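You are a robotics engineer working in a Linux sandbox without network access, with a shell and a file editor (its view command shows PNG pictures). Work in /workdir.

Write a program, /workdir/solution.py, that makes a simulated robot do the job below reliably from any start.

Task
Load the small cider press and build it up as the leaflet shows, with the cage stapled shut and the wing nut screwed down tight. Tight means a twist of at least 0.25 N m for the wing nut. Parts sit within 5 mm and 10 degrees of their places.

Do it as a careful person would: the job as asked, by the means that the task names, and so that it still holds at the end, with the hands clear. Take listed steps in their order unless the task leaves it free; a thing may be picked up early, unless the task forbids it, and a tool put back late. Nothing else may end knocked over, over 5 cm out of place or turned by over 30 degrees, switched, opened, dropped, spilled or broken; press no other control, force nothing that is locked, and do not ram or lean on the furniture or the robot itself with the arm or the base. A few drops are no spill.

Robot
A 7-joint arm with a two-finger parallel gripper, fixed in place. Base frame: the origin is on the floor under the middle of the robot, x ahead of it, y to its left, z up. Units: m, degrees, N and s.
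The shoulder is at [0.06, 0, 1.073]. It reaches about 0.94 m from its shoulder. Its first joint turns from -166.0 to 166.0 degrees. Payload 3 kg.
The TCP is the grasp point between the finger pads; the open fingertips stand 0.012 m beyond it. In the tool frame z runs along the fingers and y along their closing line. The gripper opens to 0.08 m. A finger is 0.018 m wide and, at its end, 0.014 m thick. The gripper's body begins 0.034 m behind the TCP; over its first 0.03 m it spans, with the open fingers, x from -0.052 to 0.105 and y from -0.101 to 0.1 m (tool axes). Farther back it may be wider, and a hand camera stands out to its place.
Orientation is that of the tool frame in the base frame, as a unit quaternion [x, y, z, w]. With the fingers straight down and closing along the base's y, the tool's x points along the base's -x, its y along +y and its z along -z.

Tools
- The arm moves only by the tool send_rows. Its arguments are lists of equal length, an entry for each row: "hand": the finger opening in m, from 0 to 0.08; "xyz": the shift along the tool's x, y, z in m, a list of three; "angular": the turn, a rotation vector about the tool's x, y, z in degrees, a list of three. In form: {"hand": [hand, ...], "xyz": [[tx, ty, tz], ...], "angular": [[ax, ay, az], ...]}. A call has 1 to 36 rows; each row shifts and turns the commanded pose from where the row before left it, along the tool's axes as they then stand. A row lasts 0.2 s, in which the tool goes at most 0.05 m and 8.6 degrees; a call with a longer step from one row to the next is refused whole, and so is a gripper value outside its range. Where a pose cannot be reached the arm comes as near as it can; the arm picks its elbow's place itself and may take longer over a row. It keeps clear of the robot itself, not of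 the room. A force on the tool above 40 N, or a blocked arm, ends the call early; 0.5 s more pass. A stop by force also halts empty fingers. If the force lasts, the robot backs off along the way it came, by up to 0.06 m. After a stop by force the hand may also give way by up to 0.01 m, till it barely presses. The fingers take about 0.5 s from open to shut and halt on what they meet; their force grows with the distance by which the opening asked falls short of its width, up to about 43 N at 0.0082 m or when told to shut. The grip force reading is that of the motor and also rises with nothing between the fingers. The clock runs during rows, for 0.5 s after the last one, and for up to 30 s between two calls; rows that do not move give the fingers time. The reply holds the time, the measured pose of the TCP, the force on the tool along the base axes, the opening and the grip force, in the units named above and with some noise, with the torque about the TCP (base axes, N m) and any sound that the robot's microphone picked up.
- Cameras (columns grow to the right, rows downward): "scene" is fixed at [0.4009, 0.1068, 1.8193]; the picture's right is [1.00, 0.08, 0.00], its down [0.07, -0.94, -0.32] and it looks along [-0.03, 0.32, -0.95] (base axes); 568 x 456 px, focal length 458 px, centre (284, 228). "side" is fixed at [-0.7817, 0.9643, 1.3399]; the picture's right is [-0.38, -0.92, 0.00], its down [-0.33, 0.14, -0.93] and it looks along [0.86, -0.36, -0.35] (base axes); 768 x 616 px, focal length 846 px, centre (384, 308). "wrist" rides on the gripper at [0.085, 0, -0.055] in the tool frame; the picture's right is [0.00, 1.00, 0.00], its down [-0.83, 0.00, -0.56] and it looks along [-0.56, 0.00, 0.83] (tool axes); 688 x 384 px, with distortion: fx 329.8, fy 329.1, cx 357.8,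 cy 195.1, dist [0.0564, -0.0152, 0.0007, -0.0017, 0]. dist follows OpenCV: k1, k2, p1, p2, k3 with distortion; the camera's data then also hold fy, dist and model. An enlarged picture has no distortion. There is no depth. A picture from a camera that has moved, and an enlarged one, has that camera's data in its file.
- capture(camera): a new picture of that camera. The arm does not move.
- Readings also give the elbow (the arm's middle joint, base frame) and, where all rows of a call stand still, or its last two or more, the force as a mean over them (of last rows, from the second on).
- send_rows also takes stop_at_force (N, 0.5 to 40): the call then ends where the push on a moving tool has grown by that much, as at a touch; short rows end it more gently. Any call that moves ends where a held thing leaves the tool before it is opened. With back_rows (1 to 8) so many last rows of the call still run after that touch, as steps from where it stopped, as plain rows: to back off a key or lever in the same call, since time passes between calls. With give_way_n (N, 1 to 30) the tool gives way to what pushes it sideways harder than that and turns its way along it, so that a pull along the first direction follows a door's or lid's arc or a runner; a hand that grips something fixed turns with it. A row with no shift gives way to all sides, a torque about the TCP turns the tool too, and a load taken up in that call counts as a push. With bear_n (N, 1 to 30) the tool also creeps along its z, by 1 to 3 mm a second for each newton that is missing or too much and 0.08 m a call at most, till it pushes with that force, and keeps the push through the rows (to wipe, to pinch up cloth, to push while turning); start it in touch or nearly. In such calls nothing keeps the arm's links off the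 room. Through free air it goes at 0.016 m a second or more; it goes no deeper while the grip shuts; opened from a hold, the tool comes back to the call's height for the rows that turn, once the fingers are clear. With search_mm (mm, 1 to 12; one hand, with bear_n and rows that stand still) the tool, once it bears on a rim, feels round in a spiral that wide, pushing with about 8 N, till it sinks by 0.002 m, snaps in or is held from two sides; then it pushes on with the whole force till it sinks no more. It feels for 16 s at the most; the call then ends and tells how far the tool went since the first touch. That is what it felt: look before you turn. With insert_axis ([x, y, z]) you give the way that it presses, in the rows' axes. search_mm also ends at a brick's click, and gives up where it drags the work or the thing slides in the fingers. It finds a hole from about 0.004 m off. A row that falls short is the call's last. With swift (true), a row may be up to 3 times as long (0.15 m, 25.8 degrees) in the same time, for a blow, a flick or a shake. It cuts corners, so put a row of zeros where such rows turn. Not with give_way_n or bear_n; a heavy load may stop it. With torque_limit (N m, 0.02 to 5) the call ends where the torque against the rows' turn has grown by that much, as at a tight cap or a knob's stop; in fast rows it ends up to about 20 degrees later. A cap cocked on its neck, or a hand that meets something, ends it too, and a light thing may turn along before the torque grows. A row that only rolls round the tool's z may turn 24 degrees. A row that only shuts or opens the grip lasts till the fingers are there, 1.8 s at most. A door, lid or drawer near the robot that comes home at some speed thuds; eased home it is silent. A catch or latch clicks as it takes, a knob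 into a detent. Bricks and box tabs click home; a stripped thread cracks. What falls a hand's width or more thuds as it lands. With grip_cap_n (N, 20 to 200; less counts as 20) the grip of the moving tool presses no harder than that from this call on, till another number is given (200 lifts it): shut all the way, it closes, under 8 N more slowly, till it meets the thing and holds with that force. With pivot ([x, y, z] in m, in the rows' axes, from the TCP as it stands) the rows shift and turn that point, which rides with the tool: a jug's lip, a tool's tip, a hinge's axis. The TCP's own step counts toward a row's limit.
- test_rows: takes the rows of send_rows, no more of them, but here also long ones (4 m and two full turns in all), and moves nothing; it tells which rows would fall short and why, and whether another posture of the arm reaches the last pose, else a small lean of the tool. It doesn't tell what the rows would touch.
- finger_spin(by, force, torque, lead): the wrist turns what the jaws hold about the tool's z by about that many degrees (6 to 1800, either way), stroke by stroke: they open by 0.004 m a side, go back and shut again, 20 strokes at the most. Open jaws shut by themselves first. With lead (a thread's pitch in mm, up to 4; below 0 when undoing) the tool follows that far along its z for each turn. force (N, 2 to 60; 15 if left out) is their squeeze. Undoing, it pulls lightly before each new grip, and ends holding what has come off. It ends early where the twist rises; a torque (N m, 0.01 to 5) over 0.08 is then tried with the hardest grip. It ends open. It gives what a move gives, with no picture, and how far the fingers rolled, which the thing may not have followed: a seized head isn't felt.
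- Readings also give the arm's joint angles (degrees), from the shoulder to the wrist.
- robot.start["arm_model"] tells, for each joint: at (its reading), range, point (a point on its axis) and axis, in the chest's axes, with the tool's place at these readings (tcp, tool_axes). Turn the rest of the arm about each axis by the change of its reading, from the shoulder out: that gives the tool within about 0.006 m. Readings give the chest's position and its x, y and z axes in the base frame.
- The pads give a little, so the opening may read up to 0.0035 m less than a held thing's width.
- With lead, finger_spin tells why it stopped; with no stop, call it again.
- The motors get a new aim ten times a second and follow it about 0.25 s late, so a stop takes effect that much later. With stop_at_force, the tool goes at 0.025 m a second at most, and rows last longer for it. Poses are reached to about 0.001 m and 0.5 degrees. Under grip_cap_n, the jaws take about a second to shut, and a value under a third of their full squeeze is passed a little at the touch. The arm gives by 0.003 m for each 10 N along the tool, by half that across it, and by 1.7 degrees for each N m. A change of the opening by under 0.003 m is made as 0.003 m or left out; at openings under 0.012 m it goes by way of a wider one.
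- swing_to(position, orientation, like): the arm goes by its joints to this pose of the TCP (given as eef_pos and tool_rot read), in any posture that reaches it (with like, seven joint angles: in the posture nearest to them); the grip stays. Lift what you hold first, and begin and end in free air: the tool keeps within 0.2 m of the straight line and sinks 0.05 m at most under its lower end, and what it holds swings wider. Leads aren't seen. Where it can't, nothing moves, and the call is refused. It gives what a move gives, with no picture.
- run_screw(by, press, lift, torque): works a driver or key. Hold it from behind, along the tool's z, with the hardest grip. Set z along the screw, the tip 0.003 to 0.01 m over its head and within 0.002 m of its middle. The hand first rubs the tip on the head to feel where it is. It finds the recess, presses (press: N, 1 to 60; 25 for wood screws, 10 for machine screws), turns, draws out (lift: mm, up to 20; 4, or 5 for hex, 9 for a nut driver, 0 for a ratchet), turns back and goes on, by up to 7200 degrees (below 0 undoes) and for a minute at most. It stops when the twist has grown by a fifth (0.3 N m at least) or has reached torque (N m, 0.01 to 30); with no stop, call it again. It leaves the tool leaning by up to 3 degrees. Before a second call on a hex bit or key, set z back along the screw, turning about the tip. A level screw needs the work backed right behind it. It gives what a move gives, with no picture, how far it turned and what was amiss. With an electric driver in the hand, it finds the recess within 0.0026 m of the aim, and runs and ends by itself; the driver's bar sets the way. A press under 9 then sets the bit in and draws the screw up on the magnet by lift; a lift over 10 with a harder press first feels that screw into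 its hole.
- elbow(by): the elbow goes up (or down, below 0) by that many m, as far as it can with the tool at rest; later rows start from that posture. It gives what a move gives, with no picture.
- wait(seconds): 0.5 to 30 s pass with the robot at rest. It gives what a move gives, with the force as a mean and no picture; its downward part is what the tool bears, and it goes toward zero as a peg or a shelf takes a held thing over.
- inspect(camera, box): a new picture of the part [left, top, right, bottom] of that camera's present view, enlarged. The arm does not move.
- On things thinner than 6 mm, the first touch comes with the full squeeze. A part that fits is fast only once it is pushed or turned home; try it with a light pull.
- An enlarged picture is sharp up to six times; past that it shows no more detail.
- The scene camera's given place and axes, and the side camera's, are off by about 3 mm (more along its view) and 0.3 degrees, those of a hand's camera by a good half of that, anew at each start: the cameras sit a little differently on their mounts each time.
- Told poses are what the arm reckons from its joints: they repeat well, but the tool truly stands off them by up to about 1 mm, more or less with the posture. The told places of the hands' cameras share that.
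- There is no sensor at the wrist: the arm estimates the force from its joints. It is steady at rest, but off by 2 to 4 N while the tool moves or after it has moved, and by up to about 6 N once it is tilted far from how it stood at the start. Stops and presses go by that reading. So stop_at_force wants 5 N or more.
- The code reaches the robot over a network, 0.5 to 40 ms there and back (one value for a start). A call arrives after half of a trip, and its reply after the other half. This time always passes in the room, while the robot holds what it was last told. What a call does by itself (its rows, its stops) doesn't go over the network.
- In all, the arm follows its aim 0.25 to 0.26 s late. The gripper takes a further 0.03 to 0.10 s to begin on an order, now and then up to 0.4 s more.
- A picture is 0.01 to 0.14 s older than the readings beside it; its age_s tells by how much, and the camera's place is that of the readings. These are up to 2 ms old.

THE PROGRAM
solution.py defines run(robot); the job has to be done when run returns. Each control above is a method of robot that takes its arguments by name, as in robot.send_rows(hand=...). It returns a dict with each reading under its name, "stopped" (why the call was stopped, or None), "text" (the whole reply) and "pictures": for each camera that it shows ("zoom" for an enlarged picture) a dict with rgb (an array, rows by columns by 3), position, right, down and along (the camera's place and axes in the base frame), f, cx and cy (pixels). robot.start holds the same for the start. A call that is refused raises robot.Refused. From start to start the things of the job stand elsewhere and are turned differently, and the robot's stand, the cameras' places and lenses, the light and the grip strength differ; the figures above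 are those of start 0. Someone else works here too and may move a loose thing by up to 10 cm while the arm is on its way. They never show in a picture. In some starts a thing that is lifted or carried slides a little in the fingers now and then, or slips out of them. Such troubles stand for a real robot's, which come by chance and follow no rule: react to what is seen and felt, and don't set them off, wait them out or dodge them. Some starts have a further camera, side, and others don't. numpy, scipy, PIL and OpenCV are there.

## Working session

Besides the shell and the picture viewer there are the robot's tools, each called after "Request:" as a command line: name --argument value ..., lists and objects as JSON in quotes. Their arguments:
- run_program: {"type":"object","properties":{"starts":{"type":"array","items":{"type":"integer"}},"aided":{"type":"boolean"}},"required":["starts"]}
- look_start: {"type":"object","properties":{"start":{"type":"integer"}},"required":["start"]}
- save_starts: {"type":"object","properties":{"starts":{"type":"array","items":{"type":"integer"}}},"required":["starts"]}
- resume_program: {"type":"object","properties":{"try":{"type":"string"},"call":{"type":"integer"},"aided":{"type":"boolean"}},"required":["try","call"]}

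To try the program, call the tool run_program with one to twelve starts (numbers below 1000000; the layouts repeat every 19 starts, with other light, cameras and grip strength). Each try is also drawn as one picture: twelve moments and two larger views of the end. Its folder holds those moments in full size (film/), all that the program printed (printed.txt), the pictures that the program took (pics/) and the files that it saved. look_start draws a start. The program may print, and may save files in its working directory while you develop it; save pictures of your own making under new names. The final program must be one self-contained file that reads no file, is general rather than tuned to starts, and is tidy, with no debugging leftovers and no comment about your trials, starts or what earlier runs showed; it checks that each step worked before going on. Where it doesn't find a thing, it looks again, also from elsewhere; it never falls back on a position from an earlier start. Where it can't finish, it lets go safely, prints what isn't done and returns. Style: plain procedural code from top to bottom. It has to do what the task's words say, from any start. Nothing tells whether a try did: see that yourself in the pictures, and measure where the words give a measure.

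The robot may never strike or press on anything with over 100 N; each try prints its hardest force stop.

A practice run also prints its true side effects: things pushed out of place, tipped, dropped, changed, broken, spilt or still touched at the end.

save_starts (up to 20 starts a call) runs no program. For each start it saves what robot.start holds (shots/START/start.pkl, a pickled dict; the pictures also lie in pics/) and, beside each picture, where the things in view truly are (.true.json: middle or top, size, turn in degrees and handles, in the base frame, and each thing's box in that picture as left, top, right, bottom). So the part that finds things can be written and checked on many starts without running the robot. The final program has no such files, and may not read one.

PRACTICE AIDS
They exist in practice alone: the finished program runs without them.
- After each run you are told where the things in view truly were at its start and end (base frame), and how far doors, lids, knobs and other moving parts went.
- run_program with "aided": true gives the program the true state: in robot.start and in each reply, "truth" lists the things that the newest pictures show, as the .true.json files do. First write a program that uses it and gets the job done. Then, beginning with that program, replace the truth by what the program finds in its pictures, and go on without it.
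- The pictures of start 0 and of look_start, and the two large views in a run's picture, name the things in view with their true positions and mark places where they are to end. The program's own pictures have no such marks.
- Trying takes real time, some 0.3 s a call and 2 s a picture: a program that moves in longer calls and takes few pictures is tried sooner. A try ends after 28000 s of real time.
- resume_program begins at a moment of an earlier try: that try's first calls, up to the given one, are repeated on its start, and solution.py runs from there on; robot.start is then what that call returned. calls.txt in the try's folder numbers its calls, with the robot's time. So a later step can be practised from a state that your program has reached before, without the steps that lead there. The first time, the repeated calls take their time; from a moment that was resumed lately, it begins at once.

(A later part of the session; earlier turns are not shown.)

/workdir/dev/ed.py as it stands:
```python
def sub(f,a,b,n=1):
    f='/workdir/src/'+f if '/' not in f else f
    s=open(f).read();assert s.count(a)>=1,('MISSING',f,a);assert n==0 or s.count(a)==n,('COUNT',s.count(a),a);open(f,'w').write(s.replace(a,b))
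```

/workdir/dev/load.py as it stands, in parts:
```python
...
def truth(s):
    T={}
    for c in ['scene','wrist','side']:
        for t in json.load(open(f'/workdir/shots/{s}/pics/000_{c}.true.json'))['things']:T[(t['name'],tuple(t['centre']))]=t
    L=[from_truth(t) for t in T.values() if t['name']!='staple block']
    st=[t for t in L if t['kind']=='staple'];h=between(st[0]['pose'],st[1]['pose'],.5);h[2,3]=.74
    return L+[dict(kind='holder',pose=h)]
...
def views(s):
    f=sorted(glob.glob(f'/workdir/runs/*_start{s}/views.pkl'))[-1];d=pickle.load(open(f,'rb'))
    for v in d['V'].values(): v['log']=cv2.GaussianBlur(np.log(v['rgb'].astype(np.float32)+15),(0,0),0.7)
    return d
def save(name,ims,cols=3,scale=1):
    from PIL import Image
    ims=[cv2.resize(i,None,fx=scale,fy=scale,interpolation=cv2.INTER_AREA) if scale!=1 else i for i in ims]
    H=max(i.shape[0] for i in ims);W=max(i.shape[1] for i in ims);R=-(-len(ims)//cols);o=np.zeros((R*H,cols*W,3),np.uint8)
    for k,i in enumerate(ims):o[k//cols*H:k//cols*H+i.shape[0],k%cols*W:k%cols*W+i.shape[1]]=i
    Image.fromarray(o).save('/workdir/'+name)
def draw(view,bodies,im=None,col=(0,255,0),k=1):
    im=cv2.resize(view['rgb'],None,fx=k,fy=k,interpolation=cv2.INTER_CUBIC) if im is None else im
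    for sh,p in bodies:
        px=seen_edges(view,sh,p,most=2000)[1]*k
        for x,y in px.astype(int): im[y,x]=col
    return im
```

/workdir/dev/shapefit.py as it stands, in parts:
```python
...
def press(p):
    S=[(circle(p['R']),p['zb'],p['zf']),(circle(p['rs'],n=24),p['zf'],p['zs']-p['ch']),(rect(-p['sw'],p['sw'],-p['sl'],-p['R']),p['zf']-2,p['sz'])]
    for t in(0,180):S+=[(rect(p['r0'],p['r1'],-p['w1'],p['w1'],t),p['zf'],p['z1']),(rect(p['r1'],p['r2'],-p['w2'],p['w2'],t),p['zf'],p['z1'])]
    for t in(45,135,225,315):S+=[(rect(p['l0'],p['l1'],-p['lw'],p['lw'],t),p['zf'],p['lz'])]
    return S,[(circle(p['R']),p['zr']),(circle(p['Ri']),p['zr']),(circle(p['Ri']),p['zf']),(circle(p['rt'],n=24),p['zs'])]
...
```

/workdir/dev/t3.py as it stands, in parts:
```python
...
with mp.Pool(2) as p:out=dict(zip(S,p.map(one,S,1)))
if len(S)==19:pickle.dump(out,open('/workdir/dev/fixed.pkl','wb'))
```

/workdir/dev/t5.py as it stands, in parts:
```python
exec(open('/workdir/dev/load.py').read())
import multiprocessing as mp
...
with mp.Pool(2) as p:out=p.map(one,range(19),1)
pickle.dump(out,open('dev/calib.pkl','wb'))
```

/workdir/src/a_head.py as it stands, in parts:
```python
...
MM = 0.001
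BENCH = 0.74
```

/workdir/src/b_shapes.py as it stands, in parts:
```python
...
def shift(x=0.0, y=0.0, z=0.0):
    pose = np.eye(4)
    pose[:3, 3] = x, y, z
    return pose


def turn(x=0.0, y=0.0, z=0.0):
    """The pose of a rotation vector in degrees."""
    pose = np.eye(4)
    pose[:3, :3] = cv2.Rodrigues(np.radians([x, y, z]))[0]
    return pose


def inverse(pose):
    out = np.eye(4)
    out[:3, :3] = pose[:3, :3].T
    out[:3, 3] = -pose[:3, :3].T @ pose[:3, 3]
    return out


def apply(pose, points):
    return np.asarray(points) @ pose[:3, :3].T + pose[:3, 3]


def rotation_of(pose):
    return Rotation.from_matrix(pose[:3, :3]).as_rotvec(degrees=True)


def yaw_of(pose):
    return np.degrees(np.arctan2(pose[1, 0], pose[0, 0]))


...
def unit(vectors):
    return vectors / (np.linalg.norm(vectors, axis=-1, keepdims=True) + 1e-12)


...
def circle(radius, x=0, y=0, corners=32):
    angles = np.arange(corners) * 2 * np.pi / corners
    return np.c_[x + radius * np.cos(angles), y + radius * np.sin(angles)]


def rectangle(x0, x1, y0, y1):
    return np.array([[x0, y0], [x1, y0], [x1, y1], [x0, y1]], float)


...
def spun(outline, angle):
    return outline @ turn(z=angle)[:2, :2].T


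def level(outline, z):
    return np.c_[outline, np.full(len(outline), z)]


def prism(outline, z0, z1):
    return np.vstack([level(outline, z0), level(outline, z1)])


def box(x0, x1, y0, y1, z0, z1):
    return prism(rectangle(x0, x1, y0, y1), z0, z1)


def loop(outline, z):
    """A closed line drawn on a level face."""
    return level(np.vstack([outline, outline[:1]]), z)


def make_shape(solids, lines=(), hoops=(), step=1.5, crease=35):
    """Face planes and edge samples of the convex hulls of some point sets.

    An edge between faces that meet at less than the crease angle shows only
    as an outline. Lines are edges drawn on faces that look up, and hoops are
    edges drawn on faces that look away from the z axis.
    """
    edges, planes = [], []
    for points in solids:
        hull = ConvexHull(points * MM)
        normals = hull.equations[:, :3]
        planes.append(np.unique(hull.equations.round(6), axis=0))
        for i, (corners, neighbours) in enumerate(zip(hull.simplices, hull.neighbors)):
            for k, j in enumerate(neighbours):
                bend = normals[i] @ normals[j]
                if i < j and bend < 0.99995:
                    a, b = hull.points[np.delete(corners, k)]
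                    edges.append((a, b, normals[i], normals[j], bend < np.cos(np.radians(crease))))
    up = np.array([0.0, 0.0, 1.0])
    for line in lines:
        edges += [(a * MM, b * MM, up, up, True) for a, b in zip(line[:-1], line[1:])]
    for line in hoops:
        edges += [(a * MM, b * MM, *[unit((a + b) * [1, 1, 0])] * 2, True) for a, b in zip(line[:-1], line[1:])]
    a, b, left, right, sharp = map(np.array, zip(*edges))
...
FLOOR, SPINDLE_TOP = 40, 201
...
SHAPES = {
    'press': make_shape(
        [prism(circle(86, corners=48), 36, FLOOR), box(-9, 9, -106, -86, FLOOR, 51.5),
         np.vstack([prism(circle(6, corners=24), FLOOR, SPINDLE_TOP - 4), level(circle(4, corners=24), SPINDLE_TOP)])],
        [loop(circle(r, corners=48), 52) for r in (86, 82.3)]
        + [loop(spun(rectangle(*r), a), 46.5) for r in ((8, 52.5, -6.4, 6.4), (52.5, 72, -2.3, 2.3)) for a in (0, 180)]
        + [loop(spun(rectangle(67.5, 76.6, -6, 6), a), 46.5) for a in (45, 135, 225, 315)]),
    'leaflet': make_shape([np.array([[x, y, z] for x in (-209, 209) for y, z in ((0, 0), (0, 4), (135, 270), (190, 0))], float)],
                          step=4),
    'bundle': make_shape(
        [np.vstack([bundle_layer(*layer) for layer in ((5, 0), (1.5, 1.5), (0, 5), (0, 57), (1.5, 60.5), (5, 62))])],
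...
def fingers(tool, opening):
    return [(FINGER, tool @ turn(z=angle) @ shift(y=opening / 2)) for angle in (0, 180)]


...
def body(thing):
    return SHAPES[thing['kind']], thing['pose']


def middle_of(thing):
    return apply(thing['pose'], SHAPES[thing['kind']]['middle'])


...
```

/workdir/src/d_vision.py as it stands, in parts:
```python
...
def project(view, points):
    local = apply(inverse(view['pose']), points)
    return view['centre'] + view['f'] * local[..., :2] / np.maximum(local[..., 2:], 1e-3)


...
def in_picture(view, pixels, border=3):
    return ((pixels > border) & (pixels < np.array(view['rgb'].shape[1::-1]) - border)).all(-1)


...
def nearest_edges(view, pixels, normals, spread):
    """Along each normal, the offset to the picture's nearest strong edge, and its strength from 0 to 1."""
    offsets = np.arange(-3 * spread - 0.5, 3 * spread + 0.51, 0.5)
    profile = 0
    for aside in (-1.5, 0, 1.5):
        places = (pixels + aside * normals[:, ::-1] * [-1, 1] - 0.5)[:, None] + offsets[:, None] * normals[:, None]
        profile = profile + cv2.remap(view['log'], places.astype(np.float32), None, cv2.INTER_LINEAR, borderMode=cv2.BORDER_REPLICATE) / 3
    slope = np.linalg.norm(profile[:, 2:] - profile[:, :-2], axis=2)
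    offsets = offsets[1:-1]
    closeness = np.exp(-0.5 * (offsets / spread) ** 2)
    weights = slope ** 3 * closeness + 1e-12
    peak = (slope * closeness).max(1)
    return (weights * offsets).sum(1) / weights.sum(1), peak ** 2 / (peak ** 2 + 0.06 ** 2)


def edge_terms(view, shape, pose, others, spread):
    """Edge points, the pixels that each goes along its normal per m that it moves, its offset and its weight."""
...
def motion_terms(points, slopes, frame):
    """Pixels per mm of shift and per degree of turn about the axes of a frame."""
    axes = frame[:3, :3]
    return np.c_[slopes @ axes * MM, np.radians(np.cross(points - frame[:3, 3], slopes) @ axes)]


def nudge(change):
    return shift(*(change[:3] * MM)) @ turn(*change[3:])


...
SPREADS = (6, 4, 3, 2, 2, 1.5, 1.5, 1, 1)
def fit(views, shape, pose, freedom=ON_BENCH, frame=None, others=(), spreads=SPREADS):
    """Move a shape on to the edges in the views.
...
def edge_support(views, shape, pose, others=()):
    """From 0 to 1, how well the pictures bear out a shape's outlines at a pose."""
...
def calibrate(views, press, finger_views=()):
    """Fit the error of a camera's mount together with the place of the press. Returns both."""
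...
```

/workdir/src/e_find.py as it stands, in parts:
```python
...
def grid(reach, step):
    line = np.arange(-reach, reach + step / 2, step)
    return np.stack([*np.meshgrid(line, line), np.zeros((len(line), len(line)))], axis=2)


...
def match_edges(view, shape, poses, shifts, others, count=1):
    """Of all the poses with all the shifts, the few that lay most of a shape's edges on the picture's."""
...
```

View /workdir/a.png

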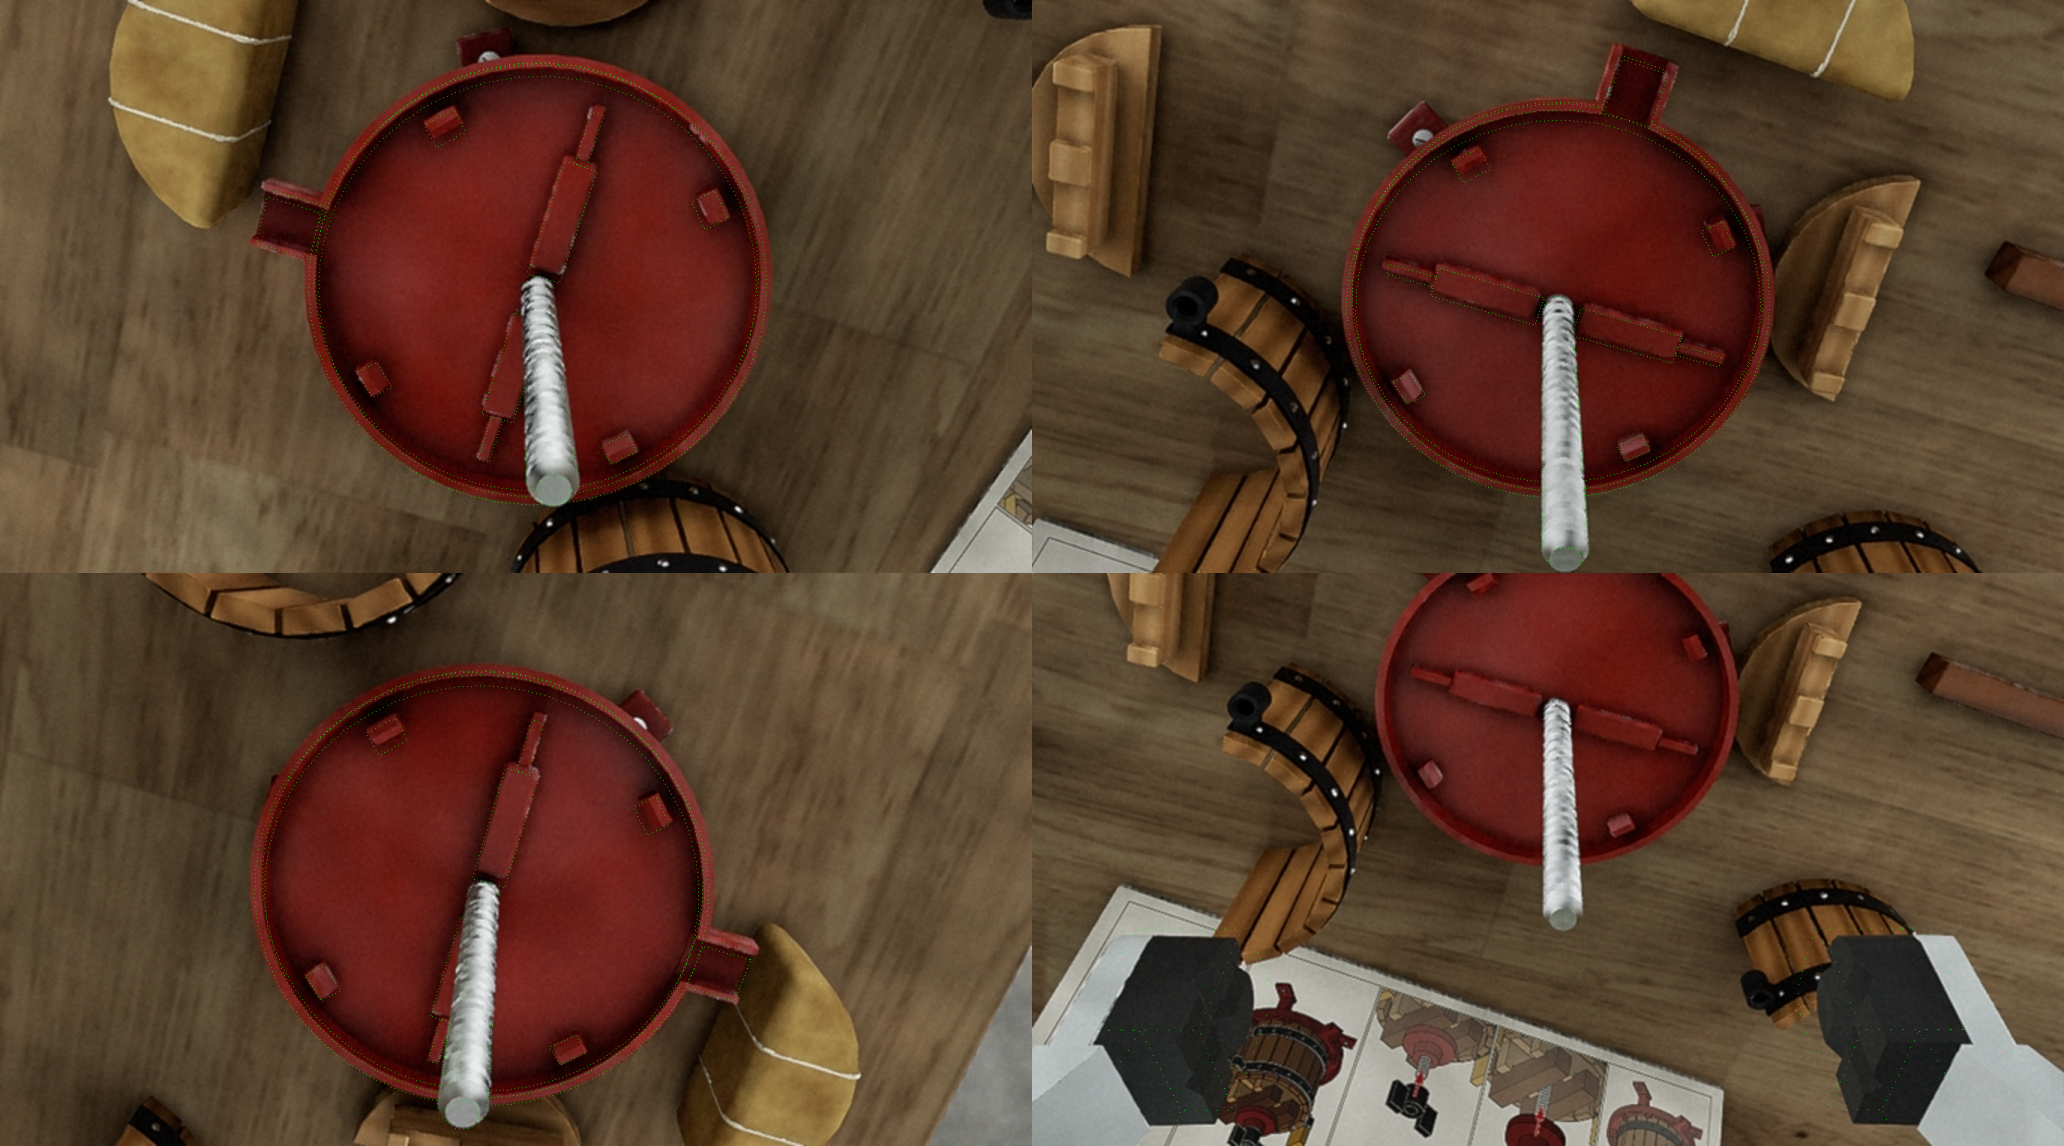

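```bash
cd /workdir && python3 - <<'E'
exec(open('dev/ed.py').read())
f='b_shapes.py'
sub(f,'def make_shape(solids, lines=(), hoops=(), step=1.5, crease=35):','def make_shape(solids, lines=(), hoops=(), plain=(), step=1.5, crease=35):')
sub(f,'edges drawn on faces that look away from the z axis.','edges drawn on faces that look away from the z axis. Plain solids show no edges.')
sub(f,'''    for points in solids:
        hull = ConvexHull(points * MM)''','''    solids, shown = [*solids, *plain], len(solids)
    for number, points in enumerate(solids):
        hull = ConvexHull(points * MM)''')
sub(f,"if i < j and bend < 0.99995:","if i < j and bend < 0.99995 and number < shown:")
s=open('src/b_shapes.py').read();a=s.index("    'press': make_shape(");b=s.index("    'leaflet'")
s=s[:a]+'''    'press': make_shape(
        [np.vstack([prism(circle(6, corners=24), 46.5, SPINDLE_TOP - 4), level(circle(4, corners=24), SPINDLE_TOP)])],
        [loop(circle(radius, corners=48), 52) for radius in (86, 82.3)]
        + [loop(spun(rectangle(*r), a), 46.5) for r in ((8, 52.5, -6.4, 6.4), (52.5, 72, -2.3, 2.3)) for a in (0, 180)],
        [loop(circle(86, corners=48), 36)],
        [prism(circle(85.9, corners=48), 36, 46.5), box(-11, 11, -106, -80, 36, 52)]
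        + [prism(spun(rectangle(81, 84.3, -17, 17), a), 46, 51.9) for a in np.arange(0, 360, 22.5)]
        + [np.vstack([level(spun(rectangle(66, 104, -9, 9), a), 0), level(spun(rectangle(66, 80, -9, 9), a), 36)]) for a in (-30, 90, 210)]),
'''+s[b:]
open('src/b_shapes.py','w').write(s)
E
cat > dev/t6.py <<'E'
exec(open('/workdir/dev/load.py').read())
C=pickle.load(open('dev/calib.pkl','rb'))
D=[]
for s in range(19):
    V=views(s)['V'];P=C[s][1];yaw=round(yaw_of(P)/45)*45;R=turn(z=yaw);q=np.round(R[:3,:3].T@P[:3,3]/.05)*.05
    P=shift(*(R[:3,:3]@q)[:2],BENCH)@R
    for v in V.values():
        if v['camera']=='wrist':v['hand']=fingers(v['tool'],.08)
    D.append(dict(V=V,P=P,E=np.eye(4),tot=np.zeros(6),T=truth(s)))
pickle.dump([d['P'] for d in D],open('dev/press.pkl','wb'))
names='Ro Ri zr zb zrib wr lr wt lt rs top'.split()
th=np.array([86,82.3,52,36,46.5,6.4,52.5,2.3,72,6,201.])
def build(th):
    Ro,Ri,zr,zb,zrib,wr,lr,wt,lt,rs,top=th
    return make_shape([np.vstack([prism(circle(rs,corners=24),zrib,top-4),level(circle(rs-2,corners=24),top)])],
      [loop(circle(r,corners=48),zr) for r in (Ro,Ri)]+[loop(spun(rectangle(*r),a),zrib) for r in((8,lr,-wr,wr),(lr,lt,-wt,wt)) for a in(0,180)],[loop(circle(Ro,corners=48),zb)],[box(-11,11,-106,-80,36,53)])
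def dpts(p,th):
    Ro,Ri,zr,zb,zrib,wr,lr,wt,lt,rs,top=th
    p=p/MM;r=np.hypot(p[:,0],p[:,1]);rad=unit(p*[1,1,0]);J=np.zeros((len(p),3,len(th)));Z=np.array([0,0,1.])
    o=r>(Ro+Ri)/2;i=(r>78)&~o;bot=o&(p[:,2]<44);rib=(r<78)&(r>7.5);sp=r<7.5
    J[o,:,0]=rad[o];J[i,:,1]=rad[i];J[(o|i)&~bot,:,2]=Z;J[bot,:,3]=Z;J[rib,:,4]=Z
    sx=np.sign(p*[1,0,0]);sy=np.sign(p*[0,1,0]);ax,ay=abs(p[:,0]),abs(p[:,1])
    for k,m,d in[(5,rib&(abs(ay-wr)<.01),sy),(6,rib&(abs(ax-lr)<.01),sx),(7,rib&(abs(ay-wt)<.01),sy),(8,rib&(abs(ax-lt)<.01),sx),(9,sp,rad)]:J[m,:,k]=d[m]
    J[sp&(p[:,2]>top-4.1),:,10]=Z
    return J*MM
st=10/np.array([2,2,2,.2,.2,.2])**2
for it,spread in enumerate([8,6,5,4,3,3,2,2,2,1.5,1.5,1.5,1.5,1.5,1.5]):
    sh=build(th);n=len(th);A=np.eye(n)*1;b=np.zeros(n);keep=[]
    for d in D:
        M=np.zeros((6+n,6+n));g=np.zeros(6+n);M[:6,:6]=np.diag(st);g[:6]=-st*d['tot']
        for k in['p0','p1','p2','f','w0','w1']:
            v=d['V'][k];v['pose']=v['told']@d['E'];oth=[body(t) for t in d['T']]
            if k[0]=='p':
                pts,sl,off,wt=edge_terms(v,sh,d['P'],v['hand'],spread)
                t=np.c_[-motion_terms(pts,sl,v['pose']),np.einsum('pk,pkn->pn',sl@d['P'][:3,:3],dpts(apply(inverse(d['P']),pts),th))*(it>4)]
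                M+=t.T@(t*wt[:,None]);g+=t.T@(wt*off)
            for T in d['T']:
                if T['kind'] in('cage','block','board','plate'):
                    pts,sl,off,wt=edge_terms(v,*body(T),v['hand']+[(SHAPES['press'],d['P'])],spread)
                    if len(pts)<30:continue
                    wt=wt*.3;t=np.c_[-motion_terms(pts,sl,v['pose']),np.zeros((len(pts),n))];M+=t.T@(t*wt[:,None]);g+=t.T@(wt*off)
        Mi=np.linalg.inv(M[:6,:6]);A+=M[6:,6:]-M[6:,:6]@Mi@M[:6,6:];b+=g[6:]-M[6:,:6]@Mi@g[:6];keep.append((Mi,M,g))
    dth=np.linalg.solve(A,b)
    for d,(Mi,M,g) in zip(D,keep):
        c=Mi@(g[:6]-M[:6,6:]@dth);d['E']=d['E']@nudge(c);d['tot']+=c
    th=th+dth
    if it%3==2:print(dict(zip(names,th.round(2).tolist())))
t=np.array([d['tot'] for d in D]);print(t.round(2));print(t.mean(0).round(2),t.std(0).round(2))
pickle.dump([d['E'] for d in D],open('dev/mounts.pkl','wb'))
d=D[0];ims=[draw(d['V'][k],[(sh,d['P'])],k=2) for k in['p0','p1','p2']]+[draw(d['V']['f'],fingers(d['V']['f']['tool'],.08),k=2)]
for im,k in zip(ims,['p0','p1','p2']):
    for a in(-30,90,210):
        cv2.polylines(im,[(2*project(d['V'][k],apply(d['P'],level(spun(rectangle(66,104,-9,9),a),3)*MM))).astype(np.int32)],True,(255,255,0))
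save('a.png',ims,2,.75)
E
export OMP_NUM_THREADS=1 OPENBLAS_NUM_THREADS=1; time python3 dev/t6.py
```

```text
{'Ro': 86.0, 'Ri': 82.3, 'zr': 52.0, 'zb': 36.0, 'zrib': 46.5, 'wr': 6.4, 'lr': 52.5, 'wt': 2.3, 'lt': 72.0, 'rs': 6.0, 'top': 201.0}
{'Ro': 84.99, 'Ri': 82.14, 'zr': 52.43, 'zb': 37.13, 'zrib': 47.15, 'wr': 6.54, 'lr': 52.32, 'wt': 2.3, 'lt': 72.16, 'rs': 6.14, 'top': 200.98}
{'Ro': 83.83, 'Ri': 81.96, 'zr': 52.61, 'zb': 32.83, 'zrib': 47.77, 'wr': 6.57, 'lr': 52.14, 'wt': 2.48, 'lt': 72.16, 'rs': 6.18, 'top': 200.96}
{'Ro': 82.25, 'Ri': 81.89, 'zr': 52.89, 'zb': 22.08, 'zrib': 47.83, 'wr': 6.56, 'lr': 52.13, 'wt': 2.5, 'lt': 72.15, 'rs': 6.18, 'top': 200.91}
{'Ro': 81.9, 'Ri': 81.81, 'zr': 52.98, 'zb': 22.11, 'zrib': 47.82, 'wr': 6.56, 'lr': 52.13, 'wt': 2.5, 'lt': 72.16, 'rs': 6.18, 'top': 200.91}
[[ 1.27 -0.57 -1.42  0.02  0.08 -0.04]
 [ 1.31  0.75 -0.91 -0.09 -0.12 -0.07]
 [-0.86  0.15 -1.9  -0.1  -0.01 -0.02]
 [ 1.31 -0.65 -0.07 -0.15  0.02  0.07]
 [-1.24  0.25  0.28 -0.01  0.02  0.12]
 [ 1.11 -0.23  0.19 -0.2  -0.05 -0.06]
 [ 1.25  0.36  1.22  0.18  0.15  0.08]
 [-0.1  -1.97 -0.29  0.02  0.08  0.16]
 [ 0.01  0.59  0.25  0.01 -0.08 -0.08]
 [ 1.69  0.46 -0.81 -0.07 -0.09  0.02]
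 [-1.34  1.54  0.09 -0.09 -0.03 -0.14]
 [-1.55  0.66 -0.39 -0.03  0.09 -0.26]
 [ 2.04  0.64  1.09  0.05 -0.25  0.05]
 [-0.78  0.3   0.77 -0.04  0.07  0.03]
 [ 0.98 -1.28  2.1  -0.11  0.2   0.13]
 [-0.01 -1.43 -1.13 -0.08 -0.04 -0.12]
 [-1.61  1.68  0.87  0.07 -0.04  0.06]
 [-2.57 -0.48  0.08  0.01 -0.13  0.18]
 [-1.37  0.98 -2.9  -0.24 -0.04 -0.24]]
[-0.02  0.09 -0.15 -0.04 -0.01 -0.01] [1.34 0.94 1.15 0.1  0.1  0.12]
real	0m26.709s
user	0m25.861s
sys	0m0.759s
```

```bash
cd /workdir && sed -i 's/th=np.array(\[86,82.3,52,36,46.5,6.4,52.5,2.3,72,6,201.\])/th=np.array([82,79,53,34,47.8,6.5,52.1,2.5,72.1,6.1,201.])/; s/i=(r>78)/i=(r>75)/; s/rib=(r<78)/rib=(r<75)/; s/^t=np.array(\[d\[.tot.\] for d in D\]);print(t.round(2));/t=np.array([d["tot"] for d in D]);/' dev/t6.py && sed -i "s/def draw(view,bodies,im=None,col=(0,255,0),k=1):/def draw(view,bodies,im=None,col=(0,255,0),k=1,r=0):/; s/for x,y in px.astype(int): im\[y,x\]=col/for x,y in px.astype(int): im[y:y+1+(k>1),x:x+1+(k>1)]=col/" dev/load.py && export OMP_NUM_THREADS=1 OPENBLAS_NUM_THREADS=1; time python3 dev/t6.py
```

```text
{'Ro': 82.0, 'Ri': 79.0, 'zr': 53.0, 'zb': 34.0, 'zrib': 47.8, 'wr': 6.5, 'lr': 52.1, 'wt': 2.5, 'lt': 72.1, 'rs': 6.1, 'top': 201.0}
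{'Ro': 81.83, 'Ri': 80.24, 'zr': 53.14, 'zb': 42.29, 'zrib': 47.63, 'wr': 6.55, 'lr': 52.07, 'wt': 2.39, 'lt': 72.12, 'rs': 6.17, 'top': 200.83}
{'Ro': 81.74, 'Ri': 81.57, 'zr': 53.13, 'zb': 48.41, 'zrib': 47.65, 'wr': 6.57, 'lr': 52.1, 'wt': 2.5, 'lt': 72.18, 'rs': 6.19, 'top': 200.71}
{'Ro': 81.73, 'Ri': 81.7, 'zr': 53.12, 'zb': 48.41, 'zrib': 47.7, 'wr': 6.57, 'lr': 52.12, 'wt': 2.5, 'lt': 72.19, 'rs': 6.19, 'top': 200.72}
{'Ro': 81.73, 'Ri': 81.76, 'zr': 53.12, 'zb': 48.41, 'zrib': 47.73, 'wr': 6.56, 'lr': 52.13, 'wt': 2.51, 'lt': 72.18, 'rs': 6.19, 'top': 200.76}
[-0.05 -0.02 -0.12 -0.06 -0.01 -0.01] [1.31 0.95 1.13 0.09 0.1  0.12]
real	0m27.413s
user	0m26.525s
sys	0m0.709s
```

View /workdir/a.png

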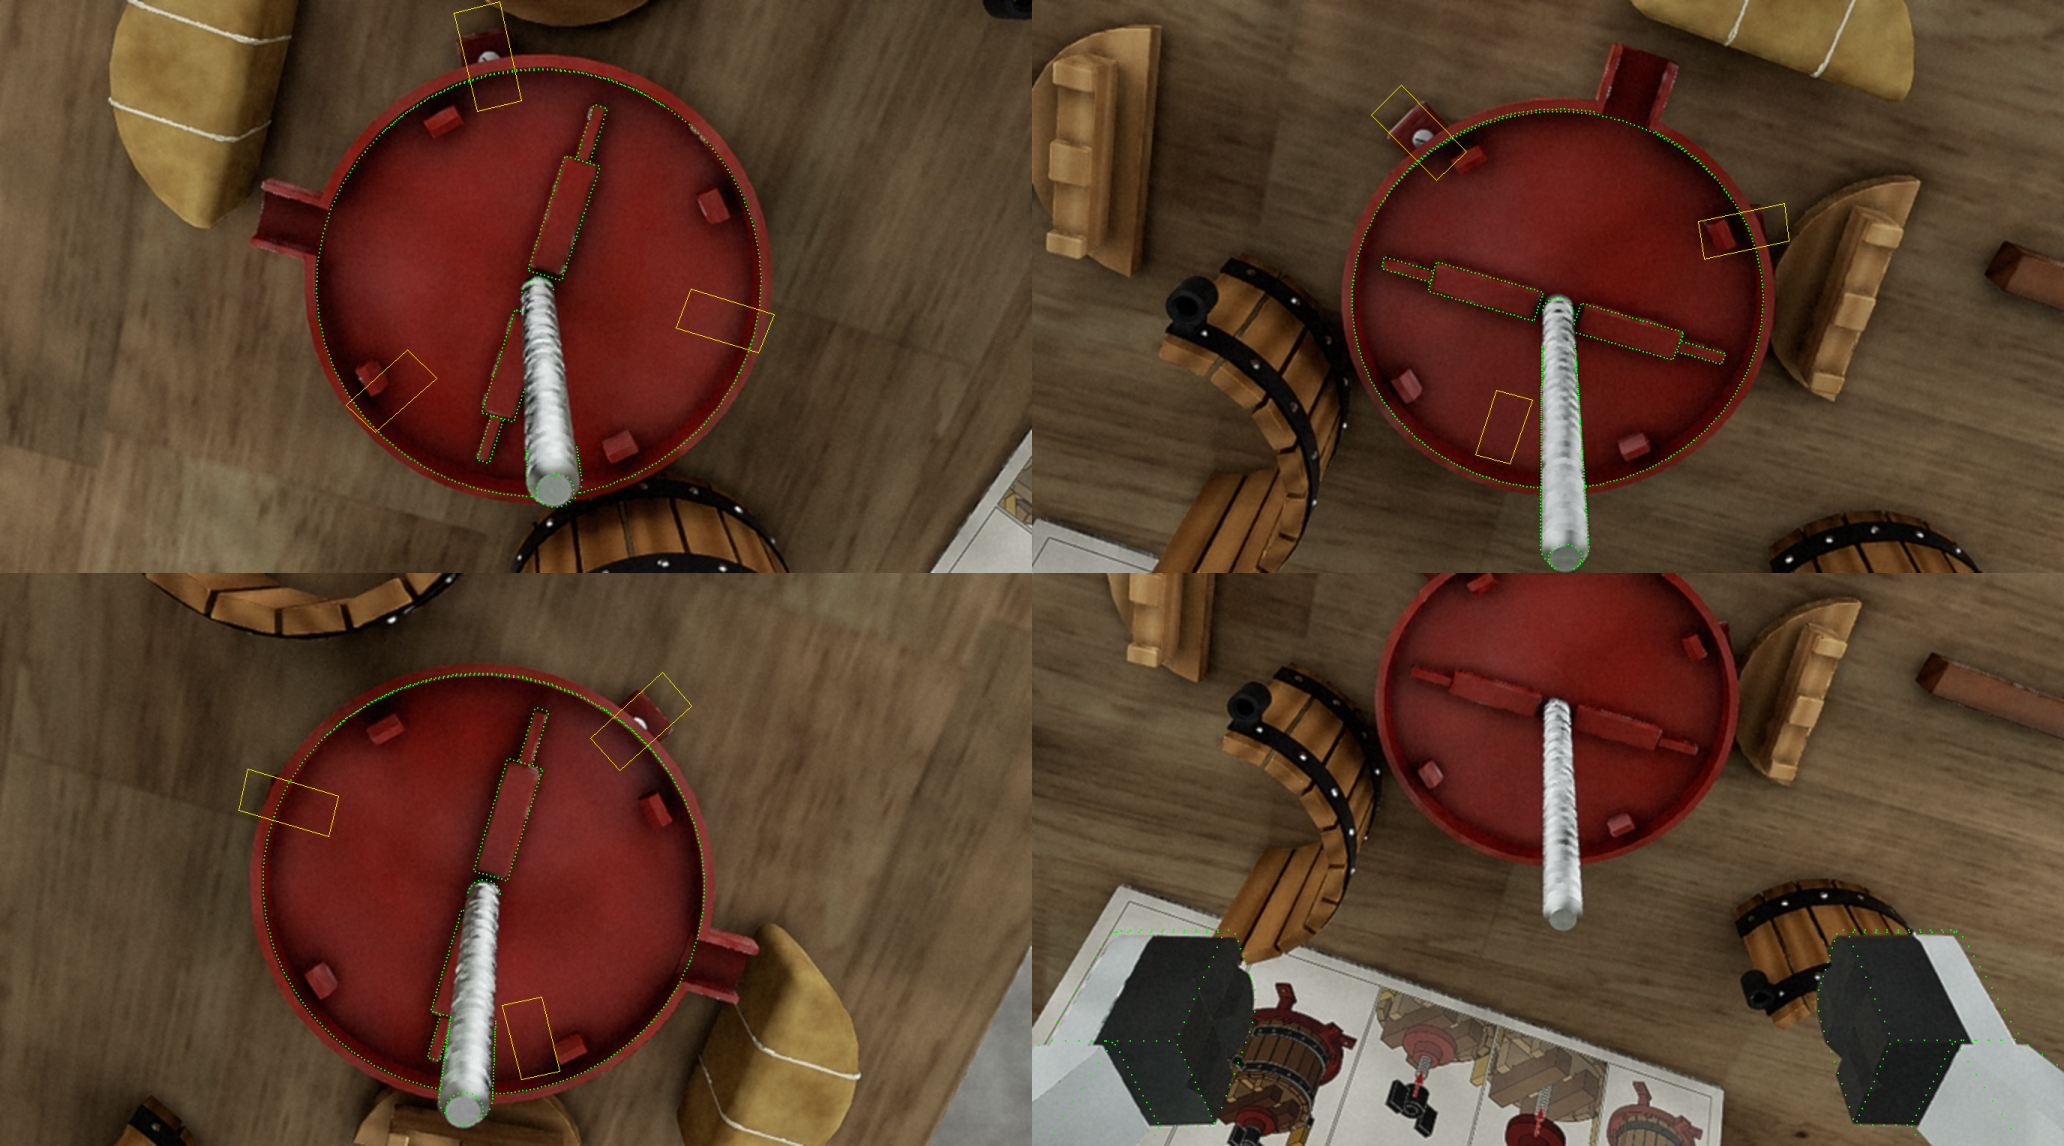

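```bash
cd /workdir && python3 - <<'E'
exec(open('dev/ed.py').read())
f='d_vision.py'
sub(f,'''    offsets = offsets[1:-1]
    closeness = np.exp(-0.5 * (offsets / spread) ** 2)
    weights = slope ** 3 * closeness + 1e-12
    peak = (slope * closeness).max(1)
    return (weights * offsets).sum(1) / weights.sum(1), peak ** 2 / (peak ** 2 + 0.06 ** 2)
''','''    before, here, after = slope[:, :-2], slope[:, 1:-1], slope[:, 2:]
    offsets = offsets[2:-2] + 0.25 * (before - after) / np.minimum(before - 2 * here + after, -1e-6)
    peaks = here * ((here >= before) & (here > after))
    best = np.arange(len(pixels)), (peaks ** 2 / (peaks ** 2 + 0.15 ** 2) * np.exp(-0.5 * (offsets / spread) ** 2)).argmax(1)
    return offsets[best] * (peaks[best] > 0), peaks[best] ** 2 / (peaks[best] ** 2 + 0.06 ** 2)
''')
sub(f,"offsets = np.arange(-3 * spread - 0.5, 3 * spread + 0.51, 0.5)","offsets = np.arange(-2.5 * spread - 1, 2.5 * spread + 1.01, 0.5)")
E
sed -i 's/th=np.array(\[82,79,53,34/th=np.array([86,82,53,36/' dev/t6.py; export OMP_NUM_THREADS=1 OPENBLAS_NUM_THREADS=1; time python3 dev/t6.py
```

```text
{'Ro': 86.0, 'Ri': 82.0, 'zr': 53.0, 'zb': 36.0, 'zrib': 47.8, 'wr': 6.5, 'lr': 52.1, 'wt': 2.5, 'lt': 72.1, 'rs': 6.1, 'top': 201.0}
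{'Ro': 86.08, 'Ri': 81.92, 'zr': 52.92, 'zb': 44.76, 'zrib': 47.75, 'wr': 6.54, 'lr': 52.13, 'wt': 2.49, 'lt': 72.14, 'rs': 6.16, 'top': 200.91}
{'Ro': 86.01, 'Ri': 81.84, 'zr': 53.08, 'zb': 44.76, 'zrib': 47.86, 'wr': 6.54, 'lr': 52.15, 'wt': 2.47, 'lt': 72.18, 'rs': 6.18, 'top': 200.92}
{'Ro': 86.01, 'Ri': 81.83, 'zr': 53.09, 'zb': 44.76, 'zrib': 47.98, 'wr': 6.51, 'lr': 52.15, 'wt': 2.46, 'lt': 72.19, 'rs': 6.18, 'top': 200.94}
{'Ro': 86.01, 'Ri': 81.83, 'zr': 53.1, 'zb': 44.76, 'zrib': 48.03, 'wr': 6.49, 'lr': 52.14, 'wt': 2.46, 'lt': 72.19, 'rs': 6.18, 'top': 200.96}
[-0.05  0.03 -0.09 -0.06 -0.   -0.  ] [1.34 0.9  1.14 0.09 0.1  0.13]
real	0m27.793s
user	0m26.902s
sys	0m0.727s
```

```bash
cd /workdir && python3 - <<'E'
exec(open('dev/ed.py').read())
s=open('src/b_shapes.py').read();a=s.index("    'press': make_shape(");b=s.index("    'leaflet'")
s=s[:a]+'''    'press': make_shape(
        [np.vstack([prism(circle(6.1, corners=24), 48, SPINDLE_TOP - 4), level(circle(4.1, corners=24), SPINDLE_TOP)])],
        [loop(circle(radius, corners=48), 53) for radius in (86, 81.85)]
        + [loop(spun(rectangle(*r), a), 48) for r in ((8, 52.1, -6.5, 6.5), (52.1, 72.1, -2.5, 2.5)) for a in (0, 180)],
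        plain=[prism(circle(85.9, corners=48), 36, 48), box(-12, 12, -106, -80, 36, 53)]
        + [prism(spun(rectangle(81, 84.3, -17, 17), a), 48, 52.9) for a in np.arange(0, 360, 22.5)]
        + [np.vstack([level(spun(rectangle(66, 96, -10, 10), a), 0), level(spun(rectangle(66, 78, -10, 10), a), 36)]) for a in (-30, 90, 210)]),
'''+s[b:]
open('src/b_shapes.py','w').write(s)
E
cat > dev/t5.py <<'E'
exec(open('/workdir/dev/load.py').read())
import multiprocessing as mp
cv2.setNumThreads(1)
FX=pickle.load(open('dev/fixed.pkl','rb'));ME=pickle.load(open('dev/mounts.pkl','rb'));PT=pickle.load(open('dev/press.pkl','rb'))
def one(s):
    d=views(s);V=d['V'];vs=[V[f'p{i}'] for i in range(3)]
    for v in V.values():
        if v['camera']=='wrist':v['hand']=fingers(v['tool'],.08)
    P=FX[s]['press'];sh=SHAPES['press']
    P=match_edges(vs[1],sh,[P],grid(.018,MM).reshape(-1,3),np.zeros((1,1),np.float32))[0]
    E,P=calibrate(vs,P)
    for v in V.values():
        if v['camera']=='wrist':v['pose']=v['told']@E
    ind=[(inverse(P)@fit([v],SHAPES['press'],P))[:2,3]/MM for v in vs]
    er=[]
    for n in ['w0','w1']:
        v=V[n]
        for t in truth(s):
            sh,p=body(t);px=project(v,apply(p,sh['corners']))
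            if t['kind'] in('staple','holder') or not in_picture(v,px).all() or px[:,1].max()>270:continue
            q=fit([v],sh,p,spreads=SPREADS[2:]);er.append((apply(q,sh['middle'])-middle_of(t))[:2]/MM)
    er=np.array(er);dE=inverse(ME[s])@E
    print(s,'dE',(dE[:3,3]/MM).round(1),rotation_of(dE).round(2),'dP',((P-PT[s])[:2,3]/MM).round(1),round(yaw_of(inverse(PT[s])@P),1),'sup',round(edge_support(vs,SHAPES['press'],P),2),'ind',np.abs(ind).max().round(2),'parts',len(er),np.median(er,0).round(1),er.std(0).round(1),flush=True)
    return E,P
with mp.Pool(2) as p:out=p.map(one,range(19),1)
pickle.dump(out,open('dev/calib.pkl','wb'))
E
export OMP_NUM_THREADS=1 OPENBLAS_NUM_THREADS=1; time python3 dev/t5.py
```

```text
1 dE [-0.3 -0.1  0.2] [-0.01  0.05  0.02] dP [-0.3 -0.2] 0.0 sup 0.92 ind 0.04 parts 4 [-0.6 -0.1] [0.4 0.9]
0 dE [ 0.5 -0.7  0.1] [-0.09 -0.03  0.02] dP [-0.5  0.4] -0.0 sup 0.94 ind 0.06 parts 6 [-0.3  0.1] [0.4 0.2]
3 dE [-0.7 -0.1  1.5] [ 0.09  0.12 -0.06] dP [-1.2 -0.5] -0.1 sup 0.87 ind 0.11 parts 4 [-1.2 -0.1] [0.3 0.5]
2 dE [0.2 0.1 0.1] [ 0.03 -0.03  0.03] dP [-0.2 -0. ] -0.0 sup 0.82 ind 0.17 parts 5 [-0.1 -0.5] [0.5 0.5]
5 dE [-0.4  0.5  0.3] [0.08 0.03 0.01] dP [ 0.5 -0.2] 0.1 sup 0.94 ind 0.18 parts 5 [-0.1  0. ] [0.1 0.6]
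4 dE [ 0.2 -0.   0.2] [-0.03  0.   -0.08] dP [-0.1  0.5] 0.0 sup 0.93 ind 0.17 parts 8 [-0.4  0.3] [0.6 0.2]
6 dE [ 0.2 -0.1  0.4] [-0.13  0.03 -0.05] dP [0.3 1.1] 0.1 sup 0.85 ind 0.02 parts 5 [1.  0.9] [0.5 0.3]
7 dE [-0.3  0.1 -0.2] [-0.01  0.03 -0.1 ] dP [0.4 0.1] 0.2 sup 0.88 ind 0.08 parts 5 [ 0.5 -0.1] [0.3 0.3]
8 dE [ 0.3 -0.3  0.3] [-0.04  0.05  0.08] dP [0.1 1. ] -0.2 sup 0.92 ind 0.04 parts 6 [0.1 1.2] [1.3 0.4]
9 dE [-0.   0.1  0. ] [ 0.01 -0.   -0.08] dP [ 0.1 -0. ] 0.1 sup 0.93 ind 0.17 parts 5 [-0.1  0.1] [0.4 0.3]
10 dE [0.4 0.1 0.2] [ 0.02 -0.07  0.09] dP [-0.3  0. ] -0.0 sup 0.93 ind 0.28 parts 7 [-0.2 -0.2] [0.6 0.5]
11 dE [ 0.6  0.2 -0.3] [ 0.02 -0.14  0.28] dP [ 0.7 -0.4] -0.2 sup 0.92 ind 0.15 parts 8 [ 0.7 -0.4] [0.7 0.8]
13 dE [0.1 0.2 0.3] [ 0.01 -0.03 -0.01] dP [0.2 0.3] 0.1 sup 0.89 ind 0.04 parts 5 [0.2 0.1] [0.5 0.2]
12 dE [-0.9 -0.8  0.5] [-0.07  0.24 -0.05] dP [-1.   0.8] 0.2 sup 0.93 ind 0.09 parts 6 [-0.6  0.7] [0.8 0.5]
14 dE [-0.9  0.7 -0. ] [ 0.19  0.01 -0.11] dP [ 0.4 -1.1] 0.1 sup 0.91 ind 0.09 parts 5 [ 0.1 -1.3] [0.3 0.4]
15 dE [ 0.3 -0.1  0.6] [ 0.03 -0.07  0.07] dP [-0.2 -0.5] -0.0 sup 0.9 ind 0.1 parts 7 [-0.  -0.3] [0.3 0.3]
16 dE [-0.   0.2  0.1] [ 0.01 -0.01 -0.06] dP [0.2 0.1] 0.0 sup 0.89 ind 0.14 parts 5 [ 0.9 -0.1] [0.5 0.1]
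17 dE [-0.  -0.2  0.4] [-0.05  0.05 -0.15] dP [-0.3  0.6] 0.2 sup 0.91 ind 0.11 parts 7 [-0.2  0.4] [0.6 0.4]
18 dE [0.2 0.8 0.2] [ 0.17 -0.08  0.25] dP [-0.1 -0.6] -0.3 sup 0.85 ind 0.22 parts 6 [-0.6 -0.4] [0.6 0.5]
real	0m5.054s
user	0m8.804s
sys	0m0.367s
```

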